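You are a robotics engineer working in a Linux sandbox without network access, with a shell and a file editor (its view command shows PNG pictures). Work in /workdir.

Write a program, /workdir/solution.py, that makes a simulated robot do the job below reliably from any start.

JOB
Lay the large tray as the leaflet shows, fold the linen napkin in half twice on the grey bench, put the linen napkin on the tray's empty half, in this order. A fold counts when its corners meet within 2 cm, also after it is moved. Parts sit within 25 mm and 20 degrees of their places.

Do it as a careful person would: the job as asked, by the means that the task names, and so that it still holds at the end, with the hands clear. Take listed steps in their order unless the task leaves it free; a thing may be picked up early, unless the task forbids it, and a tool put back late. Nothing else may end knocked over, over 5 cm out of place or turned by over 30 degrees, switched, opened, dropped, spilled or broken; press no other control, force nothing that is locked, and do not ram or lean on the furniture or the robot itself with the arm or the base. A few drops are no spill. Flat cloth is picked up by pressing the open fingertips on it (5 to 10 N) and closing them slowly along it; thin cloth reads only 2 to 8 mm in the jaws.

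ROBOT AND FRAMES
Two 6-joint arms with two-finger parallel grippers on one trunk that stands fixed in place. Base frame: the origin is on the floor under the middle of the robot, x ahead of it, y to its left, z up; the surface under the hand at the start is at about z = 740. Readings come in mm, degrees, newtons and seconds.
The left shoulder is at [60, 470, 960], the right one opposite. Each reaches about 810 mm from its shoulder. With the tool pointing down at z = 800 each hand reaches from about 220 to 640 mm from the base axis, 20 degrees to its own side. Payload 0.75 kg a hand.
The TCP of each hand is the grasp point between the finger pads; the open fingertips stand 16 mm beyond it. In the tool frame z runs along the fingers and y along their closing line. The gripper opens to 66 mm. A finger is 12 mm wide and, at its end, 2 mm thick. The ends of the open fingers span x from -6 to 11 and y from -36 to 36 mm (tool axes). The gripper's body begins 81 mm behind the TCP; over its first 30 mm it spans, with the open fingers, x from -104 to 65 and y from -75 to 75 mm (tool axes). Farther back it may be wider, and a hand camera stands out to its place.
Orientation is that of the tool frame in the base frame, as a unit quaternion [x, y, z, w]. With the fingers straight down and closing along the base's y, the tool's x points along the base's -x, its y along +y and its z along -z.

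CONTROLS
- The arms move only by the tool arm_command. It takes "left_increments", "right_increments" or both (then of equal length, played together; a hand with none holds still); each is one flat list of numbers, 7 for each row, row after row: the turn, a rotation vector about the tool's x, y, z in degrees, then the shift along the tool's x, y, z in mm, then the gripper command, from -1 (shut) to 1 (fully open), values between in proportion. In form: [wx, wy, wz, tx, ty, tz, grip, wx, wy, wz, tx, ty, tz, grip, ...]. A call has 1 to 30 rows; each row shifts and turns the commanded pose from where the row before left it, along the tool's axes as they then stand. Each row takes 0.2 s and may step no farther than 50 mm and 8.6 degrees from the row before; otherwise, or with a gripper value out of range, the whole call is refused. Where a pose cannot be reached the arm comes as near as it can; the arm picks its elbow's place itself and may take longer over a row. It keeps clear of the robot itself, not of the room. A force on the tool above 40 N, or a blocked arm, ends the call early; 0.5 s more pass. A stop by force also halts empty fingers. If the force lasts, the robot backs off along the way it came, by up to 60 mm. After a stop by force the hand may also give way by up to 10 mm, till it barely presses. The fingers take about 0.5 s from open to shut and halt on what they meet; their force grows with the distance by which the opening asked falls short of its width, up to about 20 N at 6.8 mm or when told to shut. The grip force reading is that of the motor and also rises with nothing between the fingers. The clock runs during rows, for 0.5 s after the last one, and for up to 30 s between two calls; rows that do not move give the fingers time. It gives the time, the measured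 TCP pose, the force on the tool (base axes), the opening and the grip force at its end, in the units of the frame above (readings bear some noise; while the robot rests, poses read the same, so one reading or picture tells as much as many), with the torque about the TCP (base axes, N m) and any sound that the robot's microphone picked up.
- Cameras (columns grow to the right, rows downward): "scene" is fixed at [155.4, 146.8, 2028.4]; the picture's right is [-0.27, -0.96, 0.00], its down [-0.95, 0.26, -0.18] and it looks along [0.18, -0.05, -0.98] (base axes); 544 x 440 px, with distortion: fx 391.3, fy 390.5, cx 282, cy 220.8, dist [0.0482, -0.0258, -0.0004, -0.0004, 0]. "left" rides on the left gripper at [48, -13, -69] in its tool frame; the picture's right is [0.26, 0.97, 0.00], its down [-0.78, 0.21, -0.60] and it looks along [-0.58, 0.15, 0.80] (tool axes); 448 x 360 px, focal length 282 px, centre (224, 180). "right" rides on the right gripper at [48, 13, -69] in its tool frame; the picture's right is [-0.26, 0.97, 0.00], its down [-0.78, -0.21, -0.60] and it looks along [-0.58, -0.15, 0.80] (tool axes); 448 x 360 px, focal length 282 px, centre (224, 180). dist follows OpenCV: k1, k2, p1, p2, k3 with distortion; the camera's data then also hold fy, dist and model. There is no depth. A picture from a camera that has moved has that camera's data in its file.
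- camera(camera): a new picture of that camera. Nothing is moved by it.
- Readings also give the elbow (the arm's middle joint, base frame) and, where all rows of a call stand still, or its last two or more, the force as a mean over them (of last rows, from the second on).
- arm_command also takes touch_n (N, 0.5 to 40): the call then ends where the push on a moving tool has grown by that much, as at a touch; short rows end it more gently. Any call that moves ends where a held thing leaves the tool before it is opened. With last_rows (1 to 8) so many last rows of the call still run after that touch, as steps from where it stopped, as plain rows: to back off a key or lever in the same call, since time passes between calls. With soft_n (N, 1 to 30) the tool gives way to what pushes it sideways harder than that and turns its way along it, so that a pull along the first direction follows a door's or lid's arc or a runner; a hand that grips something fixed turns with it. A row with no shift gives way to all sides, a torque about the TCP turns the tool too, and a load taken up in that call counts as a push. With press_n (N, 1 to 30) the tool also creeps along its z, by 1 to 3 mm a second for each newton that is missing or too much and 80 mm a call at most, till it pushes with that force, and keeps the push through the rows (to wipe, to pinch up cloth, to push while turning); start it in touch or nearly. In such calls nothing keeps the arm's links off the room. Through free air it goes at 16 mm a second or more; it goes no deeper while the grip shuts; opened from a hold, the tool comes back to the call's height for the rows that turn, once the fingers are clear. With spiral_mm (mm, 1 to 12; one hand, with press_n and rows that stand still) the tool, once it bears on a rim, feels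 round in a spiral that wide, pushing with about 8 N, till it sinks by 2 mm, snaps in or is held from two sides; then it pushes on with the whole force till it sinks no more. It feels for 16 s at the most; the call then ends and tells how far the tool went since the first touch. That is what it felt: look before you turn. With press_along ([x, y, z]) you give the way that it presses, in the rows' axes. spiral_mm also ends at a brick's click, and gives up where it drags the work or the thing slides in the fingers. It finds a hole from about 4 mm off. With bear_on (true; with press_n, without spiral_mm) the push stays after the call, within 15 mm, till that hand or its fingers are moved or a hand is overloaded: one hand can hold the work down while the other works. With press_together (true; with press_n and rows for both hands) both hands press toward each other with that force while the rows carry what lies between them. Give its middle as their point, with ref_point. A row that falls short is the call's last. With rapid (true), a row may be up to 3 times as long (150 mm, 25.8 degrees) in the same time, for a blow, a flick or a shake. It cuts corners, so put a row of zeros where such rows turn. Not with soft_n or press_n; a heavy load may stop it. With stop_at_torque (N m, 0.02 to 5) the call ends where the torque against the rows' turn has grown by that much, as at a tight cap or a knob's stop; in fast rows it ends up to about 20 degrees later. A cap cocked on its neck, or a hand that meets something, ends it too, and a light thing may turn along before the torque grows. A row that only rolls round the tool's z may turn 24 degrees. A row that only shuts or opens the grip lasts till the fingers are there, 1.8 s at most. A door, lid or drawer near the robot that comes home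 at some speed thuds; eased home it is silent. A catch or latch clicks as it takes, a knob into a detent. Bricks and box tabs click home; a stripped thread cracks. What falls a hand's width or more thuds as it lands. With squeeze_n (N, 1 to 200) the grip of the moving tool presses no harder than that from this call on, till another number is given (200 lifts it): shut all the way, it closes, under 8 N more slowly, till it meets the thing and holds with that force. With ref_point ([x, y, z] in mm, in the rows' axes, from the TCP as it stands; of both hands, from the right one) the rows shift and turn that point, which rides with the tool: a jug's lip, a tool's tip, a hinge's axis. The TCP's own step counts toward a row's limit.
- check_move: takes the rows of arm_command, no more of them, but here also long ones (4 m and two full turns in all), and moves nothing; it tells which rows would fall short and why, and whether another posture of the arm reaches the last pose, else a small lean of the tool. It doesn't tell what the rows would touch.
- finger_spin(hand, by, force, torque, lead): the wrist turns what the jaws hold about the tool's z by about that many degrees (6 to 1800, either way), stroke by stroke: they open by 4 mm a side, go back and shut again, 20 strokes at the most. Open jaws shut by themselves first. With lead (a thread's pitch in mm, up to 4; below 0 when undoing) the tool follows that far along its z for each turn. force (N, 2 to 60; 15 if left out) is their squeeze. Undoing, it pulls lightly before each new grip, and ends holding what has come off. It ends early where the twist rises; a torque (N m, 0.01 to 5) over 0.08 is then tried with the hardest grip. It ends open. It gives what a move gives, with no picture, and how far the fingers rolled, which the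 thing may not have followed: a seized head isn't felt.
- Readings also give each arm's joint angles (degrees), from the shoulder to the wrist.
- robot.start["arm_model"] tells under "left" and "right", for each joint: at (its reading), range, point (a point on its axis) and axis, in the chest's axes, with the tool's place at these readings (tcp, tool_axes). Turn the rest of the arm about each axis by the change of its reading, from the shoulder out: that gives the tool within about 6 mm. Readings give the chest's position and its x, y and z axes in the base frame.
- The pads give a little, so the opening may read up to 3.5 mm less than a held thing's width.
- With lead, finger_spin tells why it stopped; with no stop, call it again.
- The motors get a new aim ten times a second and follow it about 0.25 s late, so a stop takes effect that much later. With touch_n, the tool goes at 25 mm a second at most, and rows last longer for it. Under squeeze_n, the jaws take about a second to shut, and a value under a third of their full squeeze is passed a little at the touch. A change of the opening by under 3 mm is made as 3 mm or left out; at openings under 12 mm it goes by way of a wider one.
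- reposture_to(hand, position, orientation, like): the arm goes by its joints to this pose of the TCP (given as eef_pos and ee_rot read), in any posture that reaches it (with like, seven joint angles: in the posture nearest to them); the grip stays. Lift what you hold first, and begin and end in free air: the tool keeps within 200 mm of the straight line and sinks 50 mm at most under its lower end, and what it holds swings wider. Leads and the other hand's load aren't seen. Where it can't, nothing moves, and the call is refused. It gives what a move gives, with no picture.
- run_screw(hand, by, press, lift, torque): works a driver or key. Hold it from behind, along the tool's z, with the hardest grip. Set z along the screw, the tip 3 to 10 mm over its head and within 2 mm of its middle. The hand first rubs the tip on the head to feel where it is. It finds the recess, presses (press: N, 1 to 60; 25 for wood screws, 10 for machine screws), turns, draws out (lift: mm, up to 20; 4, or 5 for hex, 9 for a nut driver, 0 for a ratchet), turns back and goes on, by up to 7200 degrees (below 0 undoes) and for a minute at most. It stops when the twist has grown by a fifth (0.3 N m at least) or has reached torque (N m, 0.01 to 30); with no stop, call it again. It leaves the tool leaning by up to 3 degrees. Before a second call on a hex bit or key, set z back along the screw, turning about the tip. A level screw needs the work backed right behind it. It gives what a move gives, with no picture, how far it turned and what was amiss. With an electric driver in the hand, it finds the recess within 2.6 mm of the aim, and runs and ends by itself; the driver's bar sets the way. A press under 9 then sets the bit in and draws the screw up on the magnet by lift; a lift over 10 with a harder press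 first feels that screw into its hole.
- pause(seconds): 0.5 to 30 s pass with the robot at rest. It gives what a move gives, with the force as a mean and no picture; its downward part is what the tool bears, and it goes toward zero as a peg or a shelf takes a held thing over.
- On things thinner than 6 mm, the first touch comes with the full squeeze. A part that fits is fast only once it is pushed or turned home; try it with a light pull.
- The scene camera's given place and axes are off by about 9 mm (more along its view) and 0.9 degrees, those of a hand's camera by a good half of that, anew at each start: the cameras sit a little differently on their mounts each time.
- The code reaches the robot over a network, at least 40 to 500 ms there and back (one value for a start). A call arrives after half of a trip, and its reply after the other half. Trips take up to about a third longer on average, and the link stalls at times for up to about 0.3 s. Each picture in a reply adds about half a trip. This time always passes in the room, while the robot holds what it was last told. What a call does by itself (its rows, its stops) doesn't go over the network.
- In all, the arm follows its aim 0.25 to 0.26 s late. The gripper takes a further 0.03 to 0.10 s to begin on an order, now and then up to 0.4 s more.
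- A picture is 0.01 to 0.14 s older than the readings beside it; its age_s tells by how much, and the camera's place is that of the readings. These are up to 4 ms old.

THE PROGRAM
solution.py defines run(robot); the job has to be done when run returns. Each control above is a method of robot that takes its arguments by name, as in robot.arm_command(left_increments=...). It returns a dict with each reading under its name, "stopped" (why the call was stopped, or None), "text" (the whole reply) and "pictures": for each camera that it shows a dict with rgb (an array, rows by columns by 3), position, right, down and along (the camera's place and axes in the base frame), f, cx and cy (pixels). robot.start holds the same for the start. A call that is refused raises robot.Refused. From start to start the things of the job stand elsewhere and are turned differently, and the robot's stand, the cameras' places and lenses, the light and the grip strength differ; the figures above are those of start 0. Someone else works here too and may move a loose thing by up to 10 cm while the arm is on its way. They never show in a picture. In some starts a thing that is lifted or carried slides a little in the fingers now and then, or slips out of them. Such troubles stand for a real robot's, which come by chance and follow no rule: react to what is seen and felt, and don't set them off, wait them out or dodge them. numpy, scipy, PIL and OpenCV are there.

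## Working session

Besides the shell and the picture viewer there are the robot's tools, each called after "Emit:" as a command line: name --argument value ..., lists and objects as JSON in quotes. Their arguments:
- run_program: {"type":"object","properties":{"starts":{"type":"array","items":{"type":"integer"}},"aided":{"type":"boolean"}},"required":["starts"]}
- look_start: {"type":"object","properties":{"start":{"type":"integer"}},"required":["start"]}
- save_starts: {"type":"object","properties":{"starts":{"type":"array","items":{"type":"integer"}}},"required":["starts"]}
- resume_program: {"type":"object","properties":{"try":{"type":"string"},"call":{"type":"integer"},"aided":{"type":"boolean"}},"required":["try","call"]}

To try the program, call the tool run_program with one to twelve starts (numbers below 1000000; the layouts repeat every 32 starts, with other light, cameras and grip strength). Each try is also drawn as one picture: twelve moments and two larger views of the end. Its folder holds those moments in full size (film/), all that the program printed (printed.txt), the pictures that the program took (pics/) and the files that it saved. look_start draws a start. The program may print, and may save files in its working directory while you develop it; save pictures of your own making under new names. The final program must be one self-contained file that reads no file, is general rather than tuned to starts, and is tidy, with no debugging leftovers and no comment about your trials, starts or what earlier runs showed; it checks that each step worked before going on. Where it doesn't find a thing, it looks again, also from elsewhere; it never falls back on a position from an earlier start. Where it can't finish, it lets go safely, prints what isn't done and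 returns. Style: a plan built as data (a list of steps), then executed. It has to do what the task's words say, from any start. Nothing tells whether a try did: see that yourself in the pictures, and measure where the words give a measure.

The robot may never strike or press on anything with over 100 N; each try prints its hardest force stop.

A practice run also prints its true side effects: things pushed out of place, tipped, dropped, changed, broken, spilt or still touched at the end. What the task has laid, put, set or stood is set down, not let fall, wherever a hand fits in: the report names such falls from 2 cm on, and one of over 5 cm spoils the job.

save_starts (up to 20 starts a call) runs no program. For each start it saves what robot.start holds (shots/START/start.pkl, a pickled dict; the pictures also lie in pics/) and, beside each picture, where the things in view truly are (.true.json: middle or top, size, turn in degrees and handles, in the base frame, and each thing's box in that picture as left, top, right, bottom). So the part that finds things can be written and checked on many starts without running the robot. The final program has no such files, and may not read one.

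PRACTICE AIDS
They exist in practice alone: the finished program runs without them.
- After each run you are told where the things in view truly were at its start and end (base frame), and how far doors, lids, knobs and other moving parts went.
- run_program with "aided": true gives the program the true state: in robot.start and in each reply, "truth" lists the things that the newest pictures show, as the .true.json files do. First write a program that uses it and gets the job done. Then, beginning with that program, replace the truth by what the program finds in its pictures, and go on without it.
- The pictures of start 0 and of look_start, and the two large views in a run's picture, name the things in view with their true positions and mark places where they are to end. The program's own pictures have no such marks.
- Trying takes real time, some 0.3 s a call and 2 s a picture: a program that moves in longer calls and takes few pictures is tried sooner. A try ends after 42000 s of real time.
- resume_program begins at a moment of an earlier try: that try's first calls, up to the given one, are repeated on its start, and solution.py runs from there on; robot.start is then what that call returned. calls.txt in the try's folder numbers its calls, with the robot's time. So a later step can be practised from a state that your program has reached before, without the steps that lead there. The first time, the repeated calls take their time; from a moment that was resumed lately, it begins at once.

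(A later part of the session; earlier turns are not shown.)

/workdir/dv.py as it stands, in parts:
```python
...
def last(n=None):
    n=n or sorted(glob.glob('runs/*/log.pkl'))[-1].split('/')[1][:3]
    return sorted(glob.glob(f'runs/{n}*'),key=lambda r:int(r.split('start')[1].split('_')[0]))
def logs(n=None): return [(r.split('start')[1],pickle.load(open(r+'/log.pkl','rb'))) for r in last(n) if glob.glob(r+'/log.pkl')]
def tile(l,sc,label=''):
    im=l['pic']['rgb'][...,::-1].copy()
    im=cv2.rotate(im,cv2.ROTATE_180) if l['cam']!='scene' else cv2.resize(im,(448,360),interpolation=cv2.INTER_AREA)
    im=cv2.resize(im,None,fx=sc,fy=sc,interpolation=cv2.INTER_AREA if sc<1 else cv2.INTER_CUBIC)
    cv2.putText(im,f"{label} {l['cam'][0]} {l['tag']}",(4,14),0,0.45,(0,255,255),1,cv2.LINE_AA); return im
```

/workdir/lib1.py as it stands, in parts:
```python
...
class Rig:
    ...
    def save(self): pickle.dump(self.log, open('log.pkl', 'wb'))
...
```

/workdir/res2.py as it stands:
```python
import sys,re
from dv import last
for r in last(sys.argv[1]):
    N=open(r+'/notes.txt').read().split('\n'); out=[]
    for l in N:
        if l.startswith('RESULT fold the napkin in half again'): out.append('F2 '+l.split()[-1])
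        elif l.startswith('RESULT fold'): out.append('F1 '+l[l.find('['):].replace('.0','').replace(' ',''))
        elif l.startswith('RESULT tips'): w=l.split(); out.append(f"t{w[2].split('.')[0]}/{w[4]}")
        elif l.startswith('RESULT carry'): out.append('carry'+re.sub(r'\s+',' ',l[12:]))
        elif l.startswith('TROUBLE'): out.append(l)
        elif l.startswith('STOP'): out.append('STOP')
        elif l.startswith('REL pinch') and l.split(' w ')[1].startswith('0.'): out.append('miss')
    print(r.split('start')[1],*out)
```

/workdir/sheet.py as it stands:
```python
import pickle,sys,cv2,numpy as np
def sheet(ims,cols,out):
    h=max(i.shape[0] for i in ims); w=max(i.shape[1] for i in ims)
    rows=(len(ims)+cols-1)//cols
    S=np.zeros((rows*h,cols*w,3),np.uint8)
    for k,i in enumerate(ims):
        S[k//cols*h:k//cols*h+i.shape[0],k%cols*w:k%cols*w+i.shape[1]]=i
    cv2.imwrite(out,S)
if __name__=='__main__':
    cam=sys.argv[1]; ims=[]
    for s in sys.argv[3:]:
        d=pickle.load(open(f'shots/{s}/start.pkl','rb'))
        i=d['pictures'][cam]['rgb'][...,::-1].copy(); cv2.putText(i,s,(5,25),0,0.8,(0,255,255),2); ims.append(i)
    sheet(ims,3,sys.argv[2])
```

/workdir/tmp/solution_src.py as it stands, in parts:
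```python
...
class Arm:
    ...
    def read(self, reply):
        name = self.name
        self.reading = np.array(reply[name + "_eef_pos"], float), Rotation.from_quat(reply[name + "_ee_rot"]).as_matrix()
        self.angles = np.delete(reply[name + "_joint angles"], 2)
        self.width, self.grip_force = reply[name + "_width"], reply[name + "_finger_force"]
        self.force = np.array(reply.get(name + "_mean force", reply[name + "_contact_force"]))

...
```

Emit:
run_program --starts '[192,193,194,195,196,197,199,201,202,203,206,207]' --aided true

```text
start 192: the program ran to its end; ended at 229 s after 100 calls; force stops 0; side effects: none; picture: runs/039_start192/film.png
truly, at the start (base frame, mm): green saucer middle [326.0, 265.0, 751.0], turned -85.0 degrees; green cup middle [639.0, 252.0, 771.0], turned 117.0 degrees; sugar sachet middle [566.0, -303.0, 781.0], turned -78.0 degrees; linen napkin middle [400.0, -50.0, 740.0], its own corners [[255.0, 85.0, 740.0], [265.0, -195.0, 740.0], [545.0, -185.0, 740.0], [535.0, 95.0, 740.0]], 100% lying open; grey bench top [560.0, -150.0, 740.0], turned -90.0 degrees; tray's empty half top [390.0, -332.0, 748.0], turned -90.0 degrees; sugar holder middle [566.0, -303.0, 752.0], turned -78.0 degrees; large wooden tray middle [390.0, -415.0, 748.0], turned -90.0 degrees; leaflet middle [737.0, -483.0, 873.0], turned -98.0 degrees
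truly, at the end (base frame, mm): green saucer middle [326.0, 265.0, 751.0], turned -85.0 degrees; green cup middle [639.0, 252.0, 771.0], turned 117.0 degrees; sugar sachet middle [566.0, -303.0, 781.0], turned -78.0 degrees; linen napkin middle [430.0, -66.0, 744.0], its own corners [[368.0, -6.0, 751.0], [362.0, -9.0, 740.0], [363.0, -6.0, 740.0], [369.0, -10.0, 755.0]], 20% lying open; grey bench top [560.0, -150.0, 740.0], turned -90.0 degrees; tray's empty half top [390.0, -332.0, 748.0], turned -90.0 degrees; large wooden tray middle [390.0, -415.0, 748.0], turned -90.0 degrees

start 193: the program ran to its end; ended at 252 s after 100 calls; force stops 0; side effects: none; picture: runs/039_start193/film.png
truly, at the start (base frame, mm): green saucer middle [337.0, 254.0, 751.0], turned -117.0 degrees; green cup middle [594.0, 213.0, 771.0], turned 32.0 degrees; sugar sachet middle [635.0, -357.0, 781.0], turned -95.0 degrees; linen napkin middle [450.0, -50.0, 740.0], its own corners [[305.0, 85.0, 740.0], [315.0, -195.0, 740.0], [595.0, -185.0, 740.0], [585.0, 95.0, 740.0]], 100% lying open; grey bench top [610.0, -150.0, 740.0], turned -90.0 degrees; tray's empty half top [440.0, -332.0, 748.0], turned -90.0 degrees
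truly, at the end (base frame, mm): green saucer middle [337.0, 254.0, 751.0], turned -117.0 degrees; green cup middle [594.0, 213.0, 771.0], turned 32.0 degrees; sugar sachet middle [635.0, -357.0, 781.0], turned -95.0 degrees; linen napkin middle [433.0, -56.0, 745.0], its own corners [[375.0, 6.0, 749.0], [366.0, 11.0, 747.0], [381.0, 3.0, 740.0], [375.0, -3.0, 746.0]], 19% lying open; grey bench top [610.0, -150.0, 740.0], turned -90.0 degrees; tray's empty half top [440.0, -332.0, 748.0], turned -90.0 degrees; large wooden tray middle [440.0, -415.0, 748.0], turned -90.0 degrees

start 194: the program ran to its end; ended at 228 s after 90 calls; force stops 0; side effects: none; picture: runs/039_start194/film.png
truly, at the start (base frame, mm): green saucer middle [366.0, 304.0, 751.0], turned -102.0 degrees; green cup middle [646.0, 289.0, 771.0], turned 149.0 degrees; sugar sachet middle [629.0, -267.0, 781.0], turned -84.0 degrees; linen napkin middle [450.0, 50.0, 740.0], its own corners [[305.0, 185.0, 740.0], [315.0, -95.0, 740.0], [595.0, -85.0, 740.0], [585.0, 195.0, 740.0]], 100% lying open; grey bench top [610.0, -50.0, 740.0], turned -90.0 degrees; tray's empty half top [440.0, -232.0, 748.0], turned -90.0 degrees; brass finial middle [400.0, -1040.0, 775.0], turned -90.0 degrees; brass finial middle [450.0, -1040.0, 775.0], turned -90.0 degrees; dark post middle [450.0, -1090.0, 830.0], turned -90.0 degrees
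truly, at the end (base frame, mm): green saucer middle [418.0, 331.0, 751.0], turned -103.0 degrees; green cup middle [646.0, 289.0, 771.0], turned 149.0 degrees; sugar sachet middle [629.0, -267.0, 781.0], turned -84.0 degrees; linen napkin middle [434.0, -5.0, 744.0], its own corners [[377.0, 60.0, 740.0], [372.0, 56.0, 745.0], [365.0, 57.0, 745.0], [377.0, 59.0, 741.0]], 19% lying open; grey bench top [610.0, -50.0, 740.0], turned -90.0 degrees; tray's empty half top [440.0, -232.0, 748.0], turned -90.0 degrees; large wooden tray middle [440.0, -315.0, 748.0], turned -90.0 degrees

start 195: the program ran to its end; ended at 295 s after 103 calls; force stops 0; side effects: none; picture: runs/039_start195/film.png
truly, at the start (base frame, mm): green saucer middle [417.0, 437.0, 751.0], turned 99.0 degrees; green cup middle [656.0, 191.0, 771.0], turned 133.0 degrees; sugar sachet middle [572.0, -59.0, 781.0], turned -113.0 degrees; linen napkin middle [343.0, 234.0, 740.0], its own corners [[204.0, 375.0, 740.0], [202.0, 95.0, 740.0], [482.0, 93.0, 740.0], [484.0, 373.0, 740.0]], 100% lying open; grey bench top [560.0, 100.0, 740.0], turned -90.0 degrees; tray's empty half top [390.0, -82.0, 748.0], turned -90.0 degrees; brass finial middle [400.0, -890.0, 775.0], turned -90.0 degrees; brass finial middle [350.0, -890.0, 775.0], turned -90.0 degrees; dark post middle [400.0, -940.0, 830.0], turned -90.0 degrees; brass finial middle [450.0, -890.0, 775.0], turned -90.0 degrees; dark post middle [450.0, -940.0, 830.0], turned -90.0 degrees; drip needle middle [499.0, -942.0, 805.0], turned -90.0 degrees; pale post middle [450.0, -990.0, 830.0], turned -90.0 degrees; post board middle [420.0, -940.0, 757.0], turned -90.0 degrees; sugar holder middle [572.0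, -59.0, 752.0], turned -113.0 degrees
truly, at the end (base frame, mm): green saucer middle [417.0, 437.0, 751.0], turned 99.0 degrees; green cup middle [656.0, 191.0, 771.0], turned 133.0 degrees; sugar sachet middle [572.0, -59.0, 781.0], turned -113.0 degrees; linen napkin middle [418.0, 97.0, 744.0], its own corners [[374.0, 177.0, 745.0], [369.0, 174.0, 746.0], [367.0, 169.0, 746.0], [368.0, 164.0, 745.0]], 19% lying open; grey bench top [560.0, 100.0, 740.0], turned -90.0 degrees; tray's empty half top [390.0, -82.0, 748.0], turned -90.0 degrees

start 196: the program ran to its end; ended at 242 s after 100 calls; force stops 0; side effects: none; picture: runs/039_start196/film.png
truly, at the start (base frame, mm): green saucer middle [359.0, 208.0, 751.0], turned -117.0 degrees; green cup middle [550.0, 223.0, 771.0], turned -72.0 degrees; sugar sachet middle [649.0, -346.0, 781.0], turned -92.0 degrees; linen napkin middle [481.0, -106.0, 740.0], its own corners [[335.0, 28.0, 740.0], [347.0, -252.0, 740.0], [627.0, -240.0, 740.0], [615.0, 40.0, 740.0]], 100% lying open; grey bench top [610.0, -200.0, 740.0], turned -90.0 degrees; tray's empty half top [440.0, -382.0, 748.0], turned -90.0 degrees; large wooden tray middle [440.0, -465.0, 748.0], turned -90.0 degrees; sugar holder middle [649.0, -346.0, 752.0], turned -92.0 degrees; leaflet middle [792.0, -407.0, 873.0], turned -87.0 degrees
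truly, at the end (base frame, mm): green saucer middle [359.0, 208.0, 751.0], turned -117.0 degrees; green cup middle [550.0, 223.0, 771.0], turned -72.0 degrees; sugar sachet middle [649.0, -346.0, 781.0], turned -92.0 degrees; linen napkin middle [433.0, -73.0, 746.0], its own corners [[371.0, -16.0, 755.0], [365.0, -18.0, 748.0], [374.0, -13.0, 752.0], [371.0, -22.0, 754.0]], 19% lying open; grey bench top [610.0, -200.0, 740.0], turned -90.0 degrees; tray's empty half top [440.0, -382.0, 748.0], turned -90.0 degrees; large wooden tray middle [440.0, -465.0, 748.0], turned -90.0 degrees

start 197: the program ran to its end; ended at 204 s after 92 calls; force stops 0; side effects: none; picture: runs/039_start197/film.png
truly, at the start (base frame, mm): green saucer middle [366.0, 333.0, 751.0], turned 16.0 degrees; green cup middle [634.0, 200.0, 771.0], turned 46.0 degrees; sugar sachet middle [580.0, -113.0, 781.0], turned -66.0 degrees; linen napkin middle [400.0, 0.0, 740.0], its own corners [[255.0, 135.0, 740.0], [265.0, -145.0, 740.0], [545.0, -135.0, 740.0], [535.0, 145.0, 740.0]], 100% lying open; grey bench top [560.0, -100.0, 740.0], turned -90.0 degrees; tray's empty half top [390.0, -282.0, 748.0], turned -90.0 degrees; microwave timer dial middle [550.0, 876.0, 1007.0], turned to 0.0 degrees (shut 0.0, open 300.0); large wooden tray middle [390.0, -365.0, 748.0], turned -90.0 degrees; sugar holder middle [580.0, -113.0, 752.0], turned -66.0 degrees
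truly, at the end (base frame, mm): green saucer middle [366.0, 333.0, 751.0], turned 16.0 degrees; green cup middle [634.0, 200.0, 771.0], turned 46.0 degrees; sugar sachet middle [585.0, -111.0, 781.0], turned -72.0 degrees; linen napkin middle [428.0, 32.0, 743.0], its own corners [[384.0, 110.0, 740.0], [382.0, 112.0, 742.0], [383.0, 114.0, 742.0], [385.0, 103.0, 741.0]], 20% lying open; grey bench top [560.0, -100.0, 740.0], turned -90.0 degrees; tray's empty half top [390.0, -282.0, 748.0], turned -90.0 degrees; large wooden tray middle [390.0, -365.0, 748.0], turned -90.0 degrees
truly, parts that move: microwave timer dial turns from 0 (shut) to 300 (open) degrees: 0 at the start, 0 to 0 on the way, 0 at the end

start 199: the program ran to its end; ended at 238 s after 93 calls; force stops 0; side effects: none; picture: runs/039_start199/film.png
truly, at the start (base frame, mm): green saucer middle [338.0, 184.0, 751.0], turned -86.0 degrees; green cup middle [524.0, 92.0, 771.0], turned -37.0 degrees; sugar sachet middle [629.0, -354.0, 781.0], turned -80.0 degrees; linen napkin middle [450.0, -150.0, 740.0], its own corners [[305.0, -15.0, 740.0], [315.0, -295.0, 740.0], [595.0, -285.0, 740.0], [585.0, -5.0, 740.0]], 100% lying open; grey bench top [610.0, -250.0, 740.0], turned -90.0 degrees; tray's empty half top [440.0, -432.0, 748.0], turned -90.0 degrees; large wooden tray middle [440.0, -515.0, 748.0], turned -90.0 degrees; sugar holder middle [629.0, -354.0, 752.0], turned -80.0 degrees
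truly, at the end (base frame, mm): green saucer middle [338.0, 184.0, 751.0], turned -86.0 degrees; green cup middle [524.0, 92.0, 771.0], turned -37.0 degrees; sugar sachet middle [629.0, -354.0, 781.0], turned -80.0 degrees; linen napkin middle [411.0, -46.0, 746.0], its own corners [[326.0, 1.0, 747.0], [332.0, -22.0, 744.0], [344.0, -1.0, 740.0], [331.0, -3.0, 746.0]], 19% lying open; grey bench top [610.0, -250.0, 740.0], turned -90.0 degrees; tray's empty half top [440.0, -432.0, 748.0], turned -90.0 degrees; large wooden tray middle [440.0, -515.0, 748.0], turned -90.0 degrees

start 201: the program ran to its end; ended at 258 s after 100 calls; force stops 0; side effects: none; picture: runs/039_start201/film.png
truly, at the start (base frame, mm): green saucer middle [356.0, 323.0, 751.0], turned -86.0 degrees; green cup middle [665.0, 180.0, 771.0], turned -74.0 degrees; sugar sachet middle [629.0, -223.0, 781.0], turned -75.0 degrees; linen napkin middle [442.0, 42.0, 740.0], its own corners [[290.0, 168.0, 740.0], [316.0, -110.0, 740.0], [594.0, -84.0, 740.0], [568.0, 194.0, 740.0]], 100% lying open; grey bench top [610.0, -50.0, 740.0], turned -90.0 degrees; tray's empty half top [440.0, -232.0, 748.0], turned -90.0 degrees; brass finial middle [400.0, -1040.0, 775.0], turned -90.0 degrees; brass finial middle [450.0, -1040.0, 775.0], turned -90.0 degrees; dark post middle [450.0, -1090.0, 830.0], turned -90.0 degrees
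truly, at the end (base frame, mm): green saucer middle [356.0, 323.0, 751.0], turned -86.0 degrees; green cup middle [665.0, 180.0, 771.0], turned -74.0 degrees; sugar sachet middle [629.0, -223.0, 781.0], turned -75.0 degrees; linen napkin middle [416.0, -10.0, 745.0], its own corners [[356.0, 48.0, 741.0], [357.0, 53.0, 746.0], [346.0, 45.0, 742.0], [363.0, 11.0, 740.0]], 20% lying open; grey bench top [610.0, -50.0, 740.0], turned -90.0 degrees; tray's empty half top [440.0, -232.0, 748.0], turned -90.0 degrees; large wooden tray middle [440.0, -315.0, 748.0], turned -90.0 degrees

start 202: the program ran to its end; ended at 231 s after 88 calls; force stops 0; side effects: none; picture: runs/039_start202/film.png
truly, at the start (base frame, mm): green saucer middle [368.0, 233.0, 751.0], turned -86.0 degrees; green cup middle [552.0, 271.0, 771.0], turned 130.0 degrees; sugar sachet middle [582.0, -230.0, 781.0], turned -88.0 degrees; linen napkin middle [381.0, -53.0, 740.0], its own corners [[248.0, 94.0, 740.0], [234.0, -186.0, 740.0], [514.0, -200.0, 740.0], [528.0, 80.0, 740.0]], 100% lying open; grey bench top [560.0, -150.0, 740.0], turned -90.0 degrees; tray's empty half top [390.0, -332.0, 748.0], turned -90.0 degrees; large wooden tray middle [390.0, -415.0, 748.0], turned -90.0 degrees; sugar holder middle [582.0, -230.0, 752.0], turned -88.0 degrees; leaflet middle [732.0, -438.0, 873.0], turned -92.0 degrees
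truly, at the end (base frame, mm): green saucer middle [368.0, 233.0, 751.0], turned -86.0 degrees; green cup middle [552.0, 271.0, 771.0], turned 130.0 degrees; sugar sachet middle [582.0, -230.0, 781.0], turned -88.0 degrees; linen napkin middle [432.0, -48.0, 745.0], its own corners [[367.0, 13.0, 740.0], [369.0, 12.0, 740.0], [371.0, 16.0, 740.0], [371.0, 18.0, 743.0]], 19% lying open; grey bench top [560.0, -150.0, 740.0], turned -90.0 degrees; tray's empty half top [390.0, -332.0, 748.0], turned -90.0 degrees; large wooden tray middle [390.0, -415.0, 748.0], turned -90.0 degrees

start 203: the program ran to its end; ended at 257 s after 105 calls; force stops 0; side effects: none; picture: runs/039_start203/film.png
truly, at the start (base frame, mm): green saucer middle [400.0, 396.0, 751.0], turned -84.0 degrees; green cup middle [582.0, 274.0, 771.0], turned -81.0 degrees; sugar sachet middle [566.0, -218.0, 781.0], turned -94.0 degrees; linen napkin middle [386.0, 16.0, 740.0], its own corners [[239.0, 148.0, 740.0], [254.0, -131.0, 740.0], [533.0, -116.0, 740.0], [518.0, 163.0, 740.0]], 100% lying open; grey bench top [560.0, -100.0, 740.0], turned -90.0 degrees; tray's empty half top [390.0, -282.0, 748.0], turned -90.0 degrees; brass finial middle [350.0, -1090.0, 775.0], turned -90.0 degrees; sugar holder middle [566.0, -218.0, 752.0], turned -94.0 degrees; brass finial middle [400.0, -1090.0, 775.0], turned -90.0 degrees
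truly, at the end (base frame, mm): green saucer middle [400.0, 396.0, 751.0], turned -84.0 degrees; green cup middle [582.0, 274.0, 771.0], turned -81.0 degrees; sugar sachet middle [566.0, -218.0, 781.0], turned -94.0 degrees; linen napkin middle [429.0, -1.0, 744.0], its own corners [[369.0, 62.0, 740.0], [374.0, 54.0, 742.0], [375.0, 62.0, 740.0], [364.0, 59.0, 741.0]], 19% lying open; grey bench top [560.0, -100.0, 740.0], turned -90.0 degrees; tray's empty half top [390.0, -282.0, 748.0], turned -90.0 degrees; large wooden tray middle [390.0, -365.0, 748.0], turned -90.0 degrees

start 206: the program ran to its end; ended at 274 s after 104 calls; force stops 0; side effects: none; picture: runs/039_start206/film.png
truly, at the start (base frame, mm): green saucer middle [417.0, 218.0, 751.0], turned -5.0 degrees; green cup middle [601.0, 197.0, 771.0], turned 30.0 degrees; sugar sachet middle [579.0, -360.0, 781.0], turned -71.0 degrees; linen napkin middle [375.0, -53.0, 740.0], its own corners [[245.0, 97.0, 740.0], [225.0, -183.0, 740.0], [505.0, -203.0, 740.0], [525.0, 77.0, 740.0]], 100% lying open; grey bench top [560.0, -150.0, 740.0], turned -90.0 degrees; tray's empty half top [390.0, -332.0, 748.0], turned -90.0 degrees; large wooden tray middle [390.0, -415.0, 748.0], turned -90.0 degrees; sugar holder middle [579.0, -360.0, 752.0], turned -71.0 degrees; leaflet middle [796.0, -331.0, 873.0], turned -88.0 degrees
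truly, at the end (base frame, mm): green saucer middle [417.0, 218.0, 751.0], turned -5.0 degrees; green cup middle [601.0, 197.0, 771.0], turned 30.0 degrees; sugar sachet middle [579.0, -360.0, 781.0], turned -71.0 degrees; linen napkin middle [431.0, -44.0, 744.0], its own corners [[380.0, 23.0, 743.0], [372.0, 19.0, 741.0], [378.0, 23.0, 740.0], [377.0, 18.0, 741.0]], 19% lying open; grey bench top [560.0, -150.0, 740.0], turned -90.0 degrees; tray's empty half top [390.0, -332.0, 748.0], turned -90.0 degrees; large wooden tray middle [390.0, -415.0, 748.0], turned -90.0 degrees

start 207: the program ran to its end; ended at 267 s after 129 calls; force stops 0; side effects: none; picture: runs/039_start207/film.png
truly, at the start (base frame, mm): green saucer middle [417.0, 281.0, 751.0], turned 174.0 degrees; green cup middle [701.0, 188.0, 771.0], turned 86.0 degrees; sugar sachet middle [622.0, -116.0, 781.0], turned -87.0 degrees; linen napkin middle [450.0, 50.0, 740.0], its own corners [[305.0, 185.0, 740.0], [315.0, -95.0, 740.0], [595.0, -85.0, 740.0], [585.0, 195.0, 740.0]], 100% lying open; grey bench top [610.0, -50.0, 740.0], turned -90.0 degrees; tray's empty half top [440.0, -232.0, 748.0], turned -90.0 degrees; brass finial middle [400.0, -1040.0, 775.0], turned -90.0 degrees; brass finial middle [450.0, -1040.0, 775.0], turned -90.0 degrees; dark post middle [450.0, -1090.0, 830.0], turned -90.0 degrees
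truly, at the end (base frame, mm): green saucer middle [417.0, 281.0, 751.0], turned 174.0 degrees; green cup middle [701.0, 188.0, 771.0], turned 86.0 degrees; sugar sachet middle [622.0, -116.0, 781.0], turned -87.0 degrees; linen napkin middle [415.0, 69.0, 747.0], its own corners [[371.0, 131.0, 740.0], [380.0, 133.0, 743.0], [368.0, 137.0, 744.0], [377.0, 117.0, 740.0]], 17% lying open; grey bench top [610.0, -50.0, 740.0], turned -90.0 degrees; tray's empty half top [440.0, -232.0, 748.0], turned -90.0 degrees; large wooden tray middle [440.0, -315.0, 748.0], turned -90.0 degrees
```

```bash
cd /workdir; python3 ca.py 039 opening 2>&1 | tail -13; python3 res2.py 039
```

```text
192 opening:60 | F1 lean 10,-20 w-1 L[-3, 0] R[-4, 1] h14 o0.44 | F2 74>90 w[1.8, 3.1] lv[0.3, -0.0] asym -16 [-11,6] [-15,3] [-16,6] h17 = 17
193 opening:60 | F1 lean 10,-20 w-1 L[-9, 4] R[-7, 4] h12 o0.45 | F2 71>90 w[3.6, 4.3] lv[-0.0, 0.1] asym -4 [-22,8] [-10,-15] [-9,-6] h23 = 26
194 opening:60 | F1 lean -30,20 w1 L[-2, 1] R[-4, 2] h19 o0.43 | F2 94>90 w[2.0, 2.0] lv[-0.9, -0.2] asym -3 [0,1] [5,-3] [12,-2] h20 = 12
195 opening:60 | F1 lean -20,20 w1 L[9, 1] R[6, 1] h11 o0.43 | F2 96>75 w[2.0, 2.2] lv[0.2, 0.1] asym -7 [-2,14] [2,10] [2,5] h19 = 14
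196 opening:60 | F1 lean 10,-20 w-1 L[-5, 2] R[-7, 1] h10 o0.43 | F2 73>90 w[1.9, 4.6] lv[-0.1, -0.1] asym -13 [-13,7] [-15,0] [-15,7] h27 = 17
197 opening:56 | F1 lean -30,20 w1 L[7, 0] R[-2, 0] h9 o0.45 | F2 96>75 w[2.0, 2.0] lv[-0.6, -0.4] asym -6 [3,7] [5,8] [5,10] h14 = 11
199 opening:60 | F1 lean 20,-20 w-1 L[-2, -1] R[-2, -1] h11 o0.43 | F2 75>105 w[4.9, 4.2] lv[0.1, -0.1] asym -16 [-17,17] [-4,19] [0,24] h28 = 24
201 opening:60 | F1 lean -30,30 w1 L[-7, 0] R[-8, 0] h14 o0.44 | F2 97>90 w[4.2, 3.0] lv[0.1, 0.1] asym 7 [5,39] [5,42] [26,34] h29 = 43
202 opening:56 | F1 lean 10,-20 w-1 L[2, 1] R[0, 0] h14 o0.43 | F2 75>90 w[2.0, 2.2] lv[-0.3, -0.4] asym 3 [-2,4] [-2,6] [2,1] h21 = 6
203 opening:56 | F1 lean -30,20 w1 L[-2, -3] R[-11, -4] h15 o0.42 | F2 92>90 w[1.8, 2.2] lv[-0.1, -0.1] asym -3 [-6,2] [-6,-11] [-12,4] h19 = 16
206 opening:56 | F1 lean 10,-20 w-1 L[-3, 3] R[0, 4] h11 o0.44 | F2 74>90 w[3.5, 2.1] lv[-0.2, -0.3] asym -9 [-20,14] [-8,5] [-17,13] h19 = 24
207 opening:56 | F1 lean -30,20 w1 L[7, -2] R[-5, -1] h17 o0.44 | F2 95>75 w[3.1, 2.2] lv[-0.1, -0.1] asym -17 [-9,47] [-17,46] [0,37] h32 = 49
192 F1 [4,5,5,4] F2 18 t15/18 t6/17
193 F1 [10,9,9,10] F2 26 t25/26 t12/18
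194 F1 [2,5,5,2] F2 13 t3/13
195 F1 [9,6,6,9] F2 14 t13/14
196 F1 [5,7,7,5] F2 17 t17/17 t6/11
197 F1 [7,2,2,7] F2 11 t4/11
199 F1 [2,4,4,2] STOP STOP F2 25 t3/25
201 F1 [7,9,9,7] F2 43 t16/43 t16/43
202 F1 [2,1,1,2] F2 7 t9/7
203 F1 [4,11,11,4] F2 16 t16/16 t12/11
206 F1 [5,4,4,5] F2 24 t26/24 t9/9
207 F1 [8,5,5,8] F2 49 t16/49 t37/45 t23/25 t20/22
```

```bash
cd /workdir; python3 sw.py 039 "plan fold|REL|corners|STOP" 2>/dev/null | grep -A22 -E "^(=+ *)?(201|207)" | head -70; sed -n 1,15p sw.py
```

```text
== 201 0s corners [[562.5, 195.0], [281.0, 171.6], [304.1, -110.7], [585.3, -87.2]] [20 20 20 20] |17r corners [[574.1, 195.5], [295.6, 169.3], [321.6, -109.4], [600.5, -83.1]] [15 17 18 17] | plan fold [447.9 43.4 740.] 95.38 to [440 40 740.] 15.0 [-4 30 -30.] [12 30 30.] ease 8.21 run 185.0 half 124.0 |19r REL pinch l level 0.2 0.1 shift 0.8 -0.2 z -0.1 F 16 w 1.5 None | REL pinch r level 0.1 0.0 shift 0.8 1.4 z 0.6 F 17 w 1.7 None |21r REL up 1.5 1.7 None |22r REL laid 1.5 1.7 None |24r corners [[569.9, 148.5], [291.7, 116.1], [309.1, 0.8], [584.0, 39.6]] [20 19 19 18] |25r corners [[570.5, 148.6], [292.2, 116.0], [309.2, 0.5], [584.7, 39.5]] [20 19 19 18] | plan fold [438.5 77.1 740.] 97.37 to [470 0 740.] 90.0 [36 30 10.] [36 30 10.] ease 9.0 run 230.0 half 42.43 |27r REL pinch l level -0.1 0.1 shift 0.7 1.4 z 2.5 F 19 w 4.2 None | REL pinch r level 0.1 0.1 shift 1.5 1.2 z 1.7 F 17 w 3.0 None |29r REL up 1.7 2.1 None |30r REL laid 1.7 2.1 None |32r corners [[465.8, 58.3], [345.5, 45.7], [364.8, -57.4], [497.4, -53.3]] [19 20 19 14] |34l REL pinch l level -0.1 0.2 shift 0.4 2.5 z 1.1 F 9 w 12.7 None |36l RESULT make the napkin's corners meet 251.8 43
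== 202 0s corners [[523.9, 85.5], [240.6, 103.8], [221.4, -179.1], [505.9, -198.2]] [20 20 20 20] |17r corners [[526.3, 79.8], [246.5, 93.2], [233.1, -185.8], [512.9, -199.8]] [17 10 17 15] | plan fold [379.6 -53.3 740.] 87.2 to [400 -120 740.] 165.0 [8 -30 10.] [0 -30 -20.] ease 9.0 run 145.0 half 123.76 |19r REL pinch l level 0.1 -0.2 shift -0.3 -1.4 z 0.1 F 20 w 1.6 None | REL pinch r level 0.1 0.1 shift 1.0 0.8 z 0.0 F 11 w 1.6 None |21r REL up 1.6 1.6 None |22r REL laid 1.6 1.6 None |24r corners [[564.2, -58.1], [295.1, 17.9], [266.1, -92.7], [533.8, -163.6]] [19 15 18 19] |25r corners [[564.3, -58.4], [295.3, 18.2], [266.0, -92.4], [533.2, -162.9]] [19 17 18 18] | plan fold [415.2 -73.2 740.] 74.65 to [470 -40 740.] 90.0 [36 30 0.] [36 30 20.] ease 6.82 run 230.0 half 41.93 |27r REL pinch l level 0.1 -0.3 shift 1.5 1.3 z 2.0 F 19 w 2.0 None | REL pinch r level -0.0 -0.4 shift 1.2 -0.4 z 2.4 F 19 w 2.2 None |29r REL up 2.0 2.2 None |30r REL laid 2.0 2.2 None |32r corners [[494.3, 16.1], [364.7, 17.9], [367.6, -94.2], [494.5, -94.0]] [20 19 19 20] |33l RESULT make the napkin's corners meet 225.4 7
== 203 0s corners [[534.3, 179.6], [250.8, 166.8], [262.7, -116.1], [545.5, -102.8]] [20 20 20 20] |18r corners [[516.6, 161.4], [237.0, 146.0], [252.6, -133.9], [532.0, -118.1]] [15 14 18 15] | plan fold [384.6 13.7 740.] 93.19 to [400 20 740.] 5.0 [-4 30 -30.] [12 30 20.] ease 9.0 run 185.0 half 123.83 |20r REL pinch l level 0.2 0.2 shift 1.1 0.7 z 0.1 F 17 w 1.6 None | REL pinch r level 0.0 0.1 shift 0.3 0.0 z 0.5 F 22 w 1.6 None |22r REL up 1.6 1.6 None |23r REL laid 1.6 1.6 None |25r corners [[530.3, 127.5], [249.5, 119.6], [259.2, 4.3], [535.9, 18.9]] [19 20 20 18] |26r corners [[529.9, 127.6], [249.0, 119.6], [259.1, 4.1], [535.0, 19.8]] [20 20 20 18] | plan fold [391.8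 68.4 740.] 92.44 to [470 0 740.] 90.0 [36 30 10.] [36 30 10.] ease 9.0 run 230.0 half 41.95 |28r REL pinch l level -0.0 -0.1 shift 0.3 -0.3 z 2.5 F 18 w 1.8 None | REL pinch r level -0.2 -0.1 shift -0.8 -0.1 z 2.4 F 18 w 2.2 None |30r REL up 1.8 2.2 None |31r REL laid 1.8 2.2 None |33r corners [[486.5, 55.6], [364.3, 64.4], [361.9, -58.9], [487.1, -52.4]] [20 17 16 17] |35l REL pinch l level 0.2 -0.1 shift 1.0 0.9 z 1.6 F 12 w 12.8 None |37l RESULT make the napkin's corners meet 251.6 11
== 206 0s corners [[506.9, 70.6], [228.2, 90.7], [208.2, -187.8], [486.1, -208.4]] [20 20 20 20] |19r corners [[521.6, 80.4], [241.4, 98.1], [225.1, -181.3], [504.1, -199.2]] [16 12 17 16] | plan fold [372.6 -50.4 740.] 86.36 to [400 -120 740.] 165.0 [8 -30 10.] [0 -30 -20.] ease 9.0 run 145.0 half 124.0 |21r REL pinch l level 0.2 0.3 shift -0.1 1.5 z 0.6 F 19 w 1.6 None | REL pinch r level -0.1 -0.1 shift -0.7 0.3 z -0.4 F 17 w 1.6 None |23r REL up 1.6 1.6 None |24r REL laid 1.6 1.6 None |26r corners [[565.1, -54.0], [291.6, 23.4], [264.7, -86.3], [530.8, -162.1]] [17 17 18 19] |27r corners [[565.2, -54.2], [292.0, 22.8], [264.7, -86.7], [530.9, -162.2]] [19 20 18 15] | plan fold [413.4 -69.5 740.] 74.21 to [470 -40 740.] 90.0 [36 30 0.] [36 30 20.] ease 6.82 run 230.0 half 42.03 |29r REL pinch l level 0.1 -0.2 shift 1.8 1.6 z 2.2 F 21 w 3.5 None | REL pinch r level 0.0 -0.3 shift 0.1 1.2 z 2.2 F 18 w 2.1 None |31r REL up 1.8 2.1 None |32r REL laid 1.8 2.1 None |34r corners [[490.8, 14.9], [363.4, 33.2], [365.4, -85.8], [486.4, -99.5]] [17 17 20 11] |36l REL pinch l level 0.2 0.3 shift -0.4 1.6 z 0.9 F 12 w 12.2 None |38l RESULT make the napkin's corners meet 267.9 9
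== 207 0s corners [[589.7, 179.9], [313.9, 169.5], [325.3, -106.0], [601.3, -95.6]] [20 20 20 20] |17r corners [[583.5, 198.5], [303.1, 187.4], [315.8, -92.8], [594.9, -80.9]] [15 13 17 15] | plan fold [449 53.2 740.] 92.36 to [400 40 740.] 5.0 [0 30 -30.] [12 30 20.] ease 7.58 run 165.0 half 124.0 |19r REL pinch l level 0.2 0.1 shift 0.3 1.9 z -0.1 F 17 w 1.6 None | REL pinch r level 0.2 0.3 shift 2.3 1.5 z 0.4 F 17 w 1.6 None |21r REL up 1.6 1.6 None |22r REL laid 1.6 1.6 None |24r corners [[526.4, 153.6], [249.0, 129.6], [261.8, 16.9], [537.2, 39.4]] [18 20 17 20] |25r corners [[526.7, 153.9], [249.3, 129.9], [261.9, 17.2], [537.4, 39.4]] [19 20 17 20] | plan fold [392.6 85.9 740.] 94.77 to [470 60 740.] 75.0 [36 30 10.] [40 30 20.] ease 4.08 run 230.0 half 42.67 |27r REL pinch l level 0.2 -0.1 shift 1.2 3.7 z 2.0 F 17 w 3.1 None | REL pinch r level -0.1 -0.1 shift 1.1 2.9 z 2.7 F 18 w 2.2 None |29r REL up 1.6 1.9 None |30r REL laid 1.6 1.9 None |32r corners [[504.9, 116.5], [378.3, 145.2], [345.6, 25.3], [471.6, 8.8]] [19 9 16 13] |34l REL pinch l level 0.0 -0.1 shift 1.3 -0.3 z 0.8 F 3 w 12.1 None |37l REL pinch l level 0.1 -0.0 shift -0.4 1.8 z 0.7 F 8 w 12.7 None |40l REL pinch l level 0.1 0.2 shift -0.4 -0.2 z 1.0 F 11 w 14.6 None |42l RESULT make the napkin's corners meet 263.2 22
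# compact list of see / ERR / hover notes per start
import sys,glob,re
from dv import last
for r in last(sys.argv[1]):
    s=r.split('start')[1]
    if len(sys.argv)>3 and s not in sys.argv[3].split(','): continue
    out=[]; pic=''
    for l in open(r+'/notes.txt'):
        w=l.split()
        if not w: continue
        if w[0]=='pic': pic=w[1]+w[2][0]; continue
        if re.search(sys.argv[2],l): out.append(pic+' '+re.sub(r'\s+',' ',l.strip()).replace('[ ','[').replace(' ]',']').replace('sugar ','').replace('. ',' ')[:150]); pic=''
    print('==',s,' |'.join(out))
```

```bash
cd /workdir && python3 - <<'EOF'
from dv import *
ims=[]
for s,L in logs('039'):
    if s not in ('201','207','202'): continue
    laid=[i for i,l in enumerate(L) if l['tag']=='laid']
    print(s,[(i,l['tag'],l['cam'][0]) for i,l in enumerate(L) if i>laid[0]])
    idx=[i for i in range(laid[0]+1,laid[1]+2)]
    idx=[i for i in idx if L[i]['tag']!='hover napkin'][:6]
    ims+=[tile(L[i],0.72,f'{s}:{i}') for i in idx]
sheet(ims,6,'tmp/a.png')
EOF
```

```text
201 [(24, 'locate napkin', 'r'), (25, 'locate napkin', 'r'), (26, 'hover napkin', 'l'), (27, 'hover napkin', 'r'), (28, 'pinch', 'l'), (29, 'pinch', 'r'), (30, 'hang', 'r'), (31, 'laid', 'r'), (32, 'locate napkin', 'r'), (33, 'tips', 'l'), (34, 'slide', 'l'), (35, 'slid', 'l'), (36, 'tips', 'l'), (37, 'final', 's')]
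202 [(24, 'locate napkin', 'r'), (25, 'locate napkin', 'r'), (26, 'hover napkin', 'l'), (27, 'hover napkin', 'r'), (28, 'pinch', 'l'), (29, 'pinch', 'r'), (30, 'hang', 'r'), (31, 'laid', 'r'), (32, 'locate napkin', 'r'), (33, 'tips', 'l'), (34, 'final', 's')]
207 [(24, 'locate napkin', 'r'), (25, 'locate napkin', 'r'), (26, 'hover napkin', 'l'), (27, 'hover napkin', 'r'), (28, 'pinch', 'l'), (29, 'pinch', 'r'), (30, 'hang', 'r'), (31, 'laid', 'r'), (32, 'locate napkin', 'r'), (33, 'tips', 'l'), (34, 'slide', 'l'), (35, 'slid', 'l'), (36, 'tips', 'l'), (37, 'slide', 'l'), (38, 'slid', 'l'), (39, 'tips', 'l'), (40, 'slide', 'l'), (41, 'slid', 'l'), (42, 'tips', 'l'), (43, 'final', 's')]
```

View /workdir/tmp/a.png

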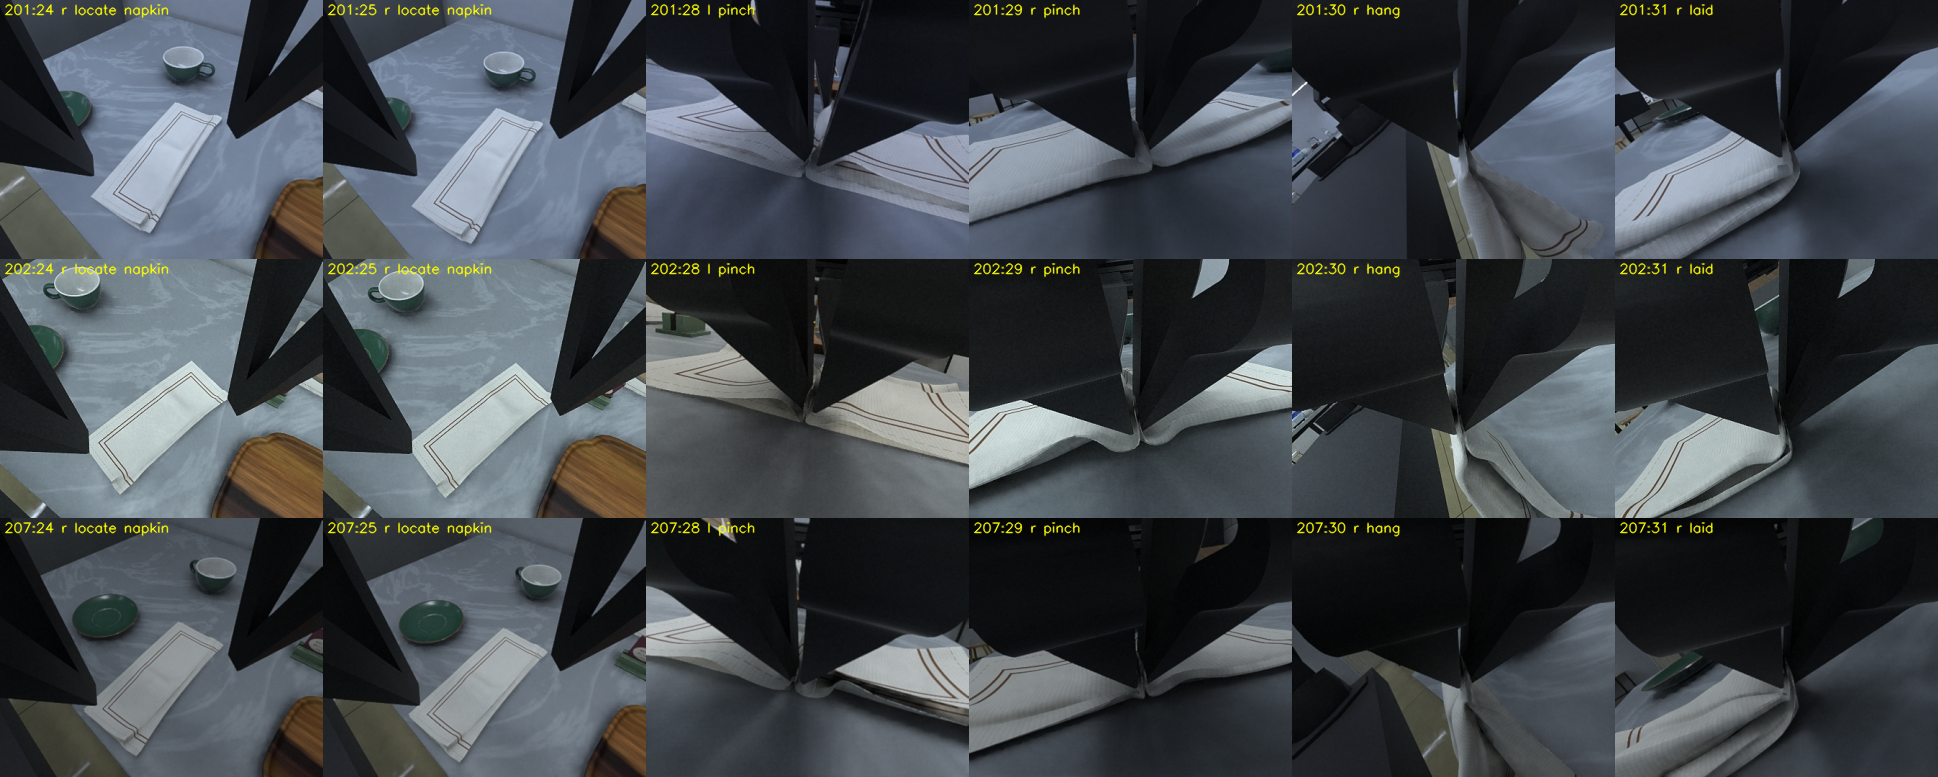

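```bash
cd /workdir && for d in src_029 src_030 src_031 src_034 src_035 src_036 src_037 src_038; do echo $d $(grep -h "Fold(" $d/g_plan.py | sed 's/ *//' | cut -c1-90); done; cat > t55.py <<'EOF'
# fold-2 pinches: widths, level, shift, result
from dv import *
import re
def nums(s): return [float(x) for x in re.findall(r'-?\d+\.?\d*',s)]
R=[]
for run in sys.argv[1:]:
  for r in last(run):
    try: N=open(r+'/notes.txt').read().split('\n')
    except Exception: continue
    i1=[i for i,l in enumerate(N) if l.startswith('RESULT fold the napkin in half ') and 'again' not in l]
    i2=[i for i,l in enumerate(N) if l.startswith('RESULT fold the napkin in half again')]
    if not i1 or not i2: continue
    seg=N[i1[0]:i2[0]]; pin=[l for l in seg if l.startswith('REL pinch')]; up=[l for l in seg if l.startswith('REL up')]
    if len(pin)!=2 or not up: continue
    try: sp=float(N[i2[0]].split()[-1]); f1=max(nums(N[i1[0]].split('[')[1]))
    except Exception: continue
    plan=nums([l for l in seg if l.startswith('plan fold')][-1])
    R.append((int(run),int(r.split('start')[1]),*[nums(l.split(' w ')[1])[0] for l in pin],*nums(up[-1])[:2],sp,f1,*nums(pin[0])[:6],*nums(pin[1])[:6],plan[3],plan[8],plan[11],plan[-1]))
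R=A(R); np.save('tmp/f2.npy',R)
for run in np.unique(R[:,0]):
    a=R[R[:,0]==run]; print(int(run),len(a),'thickL',(a[:,2]>2.6).sum(),'thickR',(a[:,3]>2.6).sum(),'lostL',(a[:,4]<1.75).sum(),'spreads',sorted(a[:,6].astype(int).tolist()))
for name,m in (('clean',(R[:,2]<=2.6)&(R[:,3]<=2.6)),('L only',(R[:,2]>2.6)&(R[:,3]<=2.6)),('R only',(R[:,2]<=2.6)&(R[:,3]>2.6)),('both',(R[:,2]>2.6)&(R[:,3]>2.6))):
    m=m&(R[:,7]<17); print(name,m.sum(),sorted(R[m,6].astype(int).tolist()))
    print('    L',R[m,8:14].mean(0),'R',R[m,14:20].mean(0),R[m,20:].mean(0))
EOF
python3 t55.py 029 030 031 032 034 035 036 037 038 039
```

```text
src_029 first = Fold(half=124, inset=16, opening=40, glide=60, low=7, taut=1, second = Fold(half=48, inset=13, opening=VARIANT["w2"], glide=100, low=13, taut=2,
src_030 first = Fold(half=124, inset=16, opening=40, glide=60, low=7, taut=1, second = Fold(half=48, inset=13, opening=VARIANT["w2"], glide=100, low=13, taut=2,
src_031 first = Fold(half=124, inset=16, opening=40, biases=(2, 1.5), glide=60, low=7, taut=1, second = Fold(half=48, inset=VARIANT["inset"], opening=54, biases=(4.2, 2.4), glide=100, l
src_034 first = Fold(half=124, inset=16, opening=48, biases=(2, 1.5), low=7, taut=1, second = Fold(half=48, inset=14, opening=54, biases=VARIANT["biases"], low=13, taut=2,
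src_035 first = Fold(half=124, inset=16, opening=43, biases=(0, 0), low=7, taut=1, second = Fold(half=48, inset=14, opening=54, biases=(2.2, 1.3), low=13, taut=2,
src_036 first = Fold(half=124, inset=16, opening=43, biases=(0, 0), low=7, taut=1, second = Fold(half=48, inset=14, opening=54, biases=(2.2, 1.3), low=13, taut=2,
src_037 first = Fold(half=124, inset=16, opening=43, biases=(0, 0), low=7, taut=1, second = Fold(half=48, inset=14, opening=54, biases=(2.2, 1.3), low=13, taut=0,
src_038 first = Fold(half=124, inset=16, opening=48, biases=(0, 0), low=7, taut=1, second = Fold(half=48, inset=14, opening=54, biases=(2.2, 1.3), low=13, taut=0,
29 6 thickL 3 thickR 4 lostL 1 spreads [9, 15, 21, 24, 32, 94]
30 10 thickL 3 thickR 2 lostL 1 spreads [13, 15, 16, 17, 17, 18, 19, 19, 23, 24]
31 10 thickL 4 thickR 4 lostL 1 spreads [10, 13, 14, 15, 17, 23, 28, 31, 56, 74]
32 6 thickL 1 thickR 2 lostL 1 spreads [7, 7, 9, 12, 15, 23]
34 5 thickL 0 thickR 1 lostL 2 spreads [14, 17, 22, 26, 26]
35 9 thickL 2 thickR 3 lostL 1 spreads [9, 14, 15, 20, 22, 22, 23, 26, 142]
36 11 thickL 3 thickR 7 lostL 1 spreads [8, 11, 11, 12, 12, 13, 14, 18, 19, 21, 24]
37 10 thickL 4 thickR 3 lostL 2 spreads [10, 12, 13, 16, 16, 19, 21, 29, 37, 62]
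38 11 thickL 2 thickR 6 lostL 2 spreads [12, 13, 15, 22, 23, 25, 26, 34, 38, 45, 49]
39 12 thickL 5 thickR 5 lostL 3 spreads [7, 11, 13, 14, 16, 17, 18, 24, 25, 26, 43, 49]
clean 38 [7, 9, 10, 10, 11, 12, 12, 13, 13, 13, 13, 14, 14, 15, 15, 15, 16, 16, 17, 19, 19, 19, 19, 20, 21, 22, 22, 22, 23, 23, 23, 23, 24, 26, 26, 26, 26, 74]
    L [ 0.1 -0.2  1.2  2.   2.3 18.2] R [ 0.  -0.1  1.   1.6  2.3 17.7] [89.3 34.1 34.3 55.2]
L only 7 [13, 13, 17, 17, 24, 24, 49]
    L [ 0.1 -0.1  1.4  2.1  2.1 18.6] R [-0.  -0.1  0.8  1.   2.4 18.7] [80.3 33.7 34.3 23.2]
R only 16 [7, 8, 11, 11, 14, 15, 16, 17, 18, 18, 18, 22, 24, 25, 32, 34]
    L [ 0.1 -0.   1.5  2.   2.1 17.9] R [ 0.  -0.   1.1  2.2  2.5 18.2] [90.3 34.2 35.  46.9]
both 18 [7, 9, 9, 12, 12, 14, 15, 15, 16, 21, 23, 25, 26, 29, 31, 43, 94, 142]
    L [ 0.1 -0.   1.5  1.9  2.1 18.1] R [ 0.  -0.1  1.2  1.8  2.3 18. ] [86.6 34.4 34.7 42.7]
```

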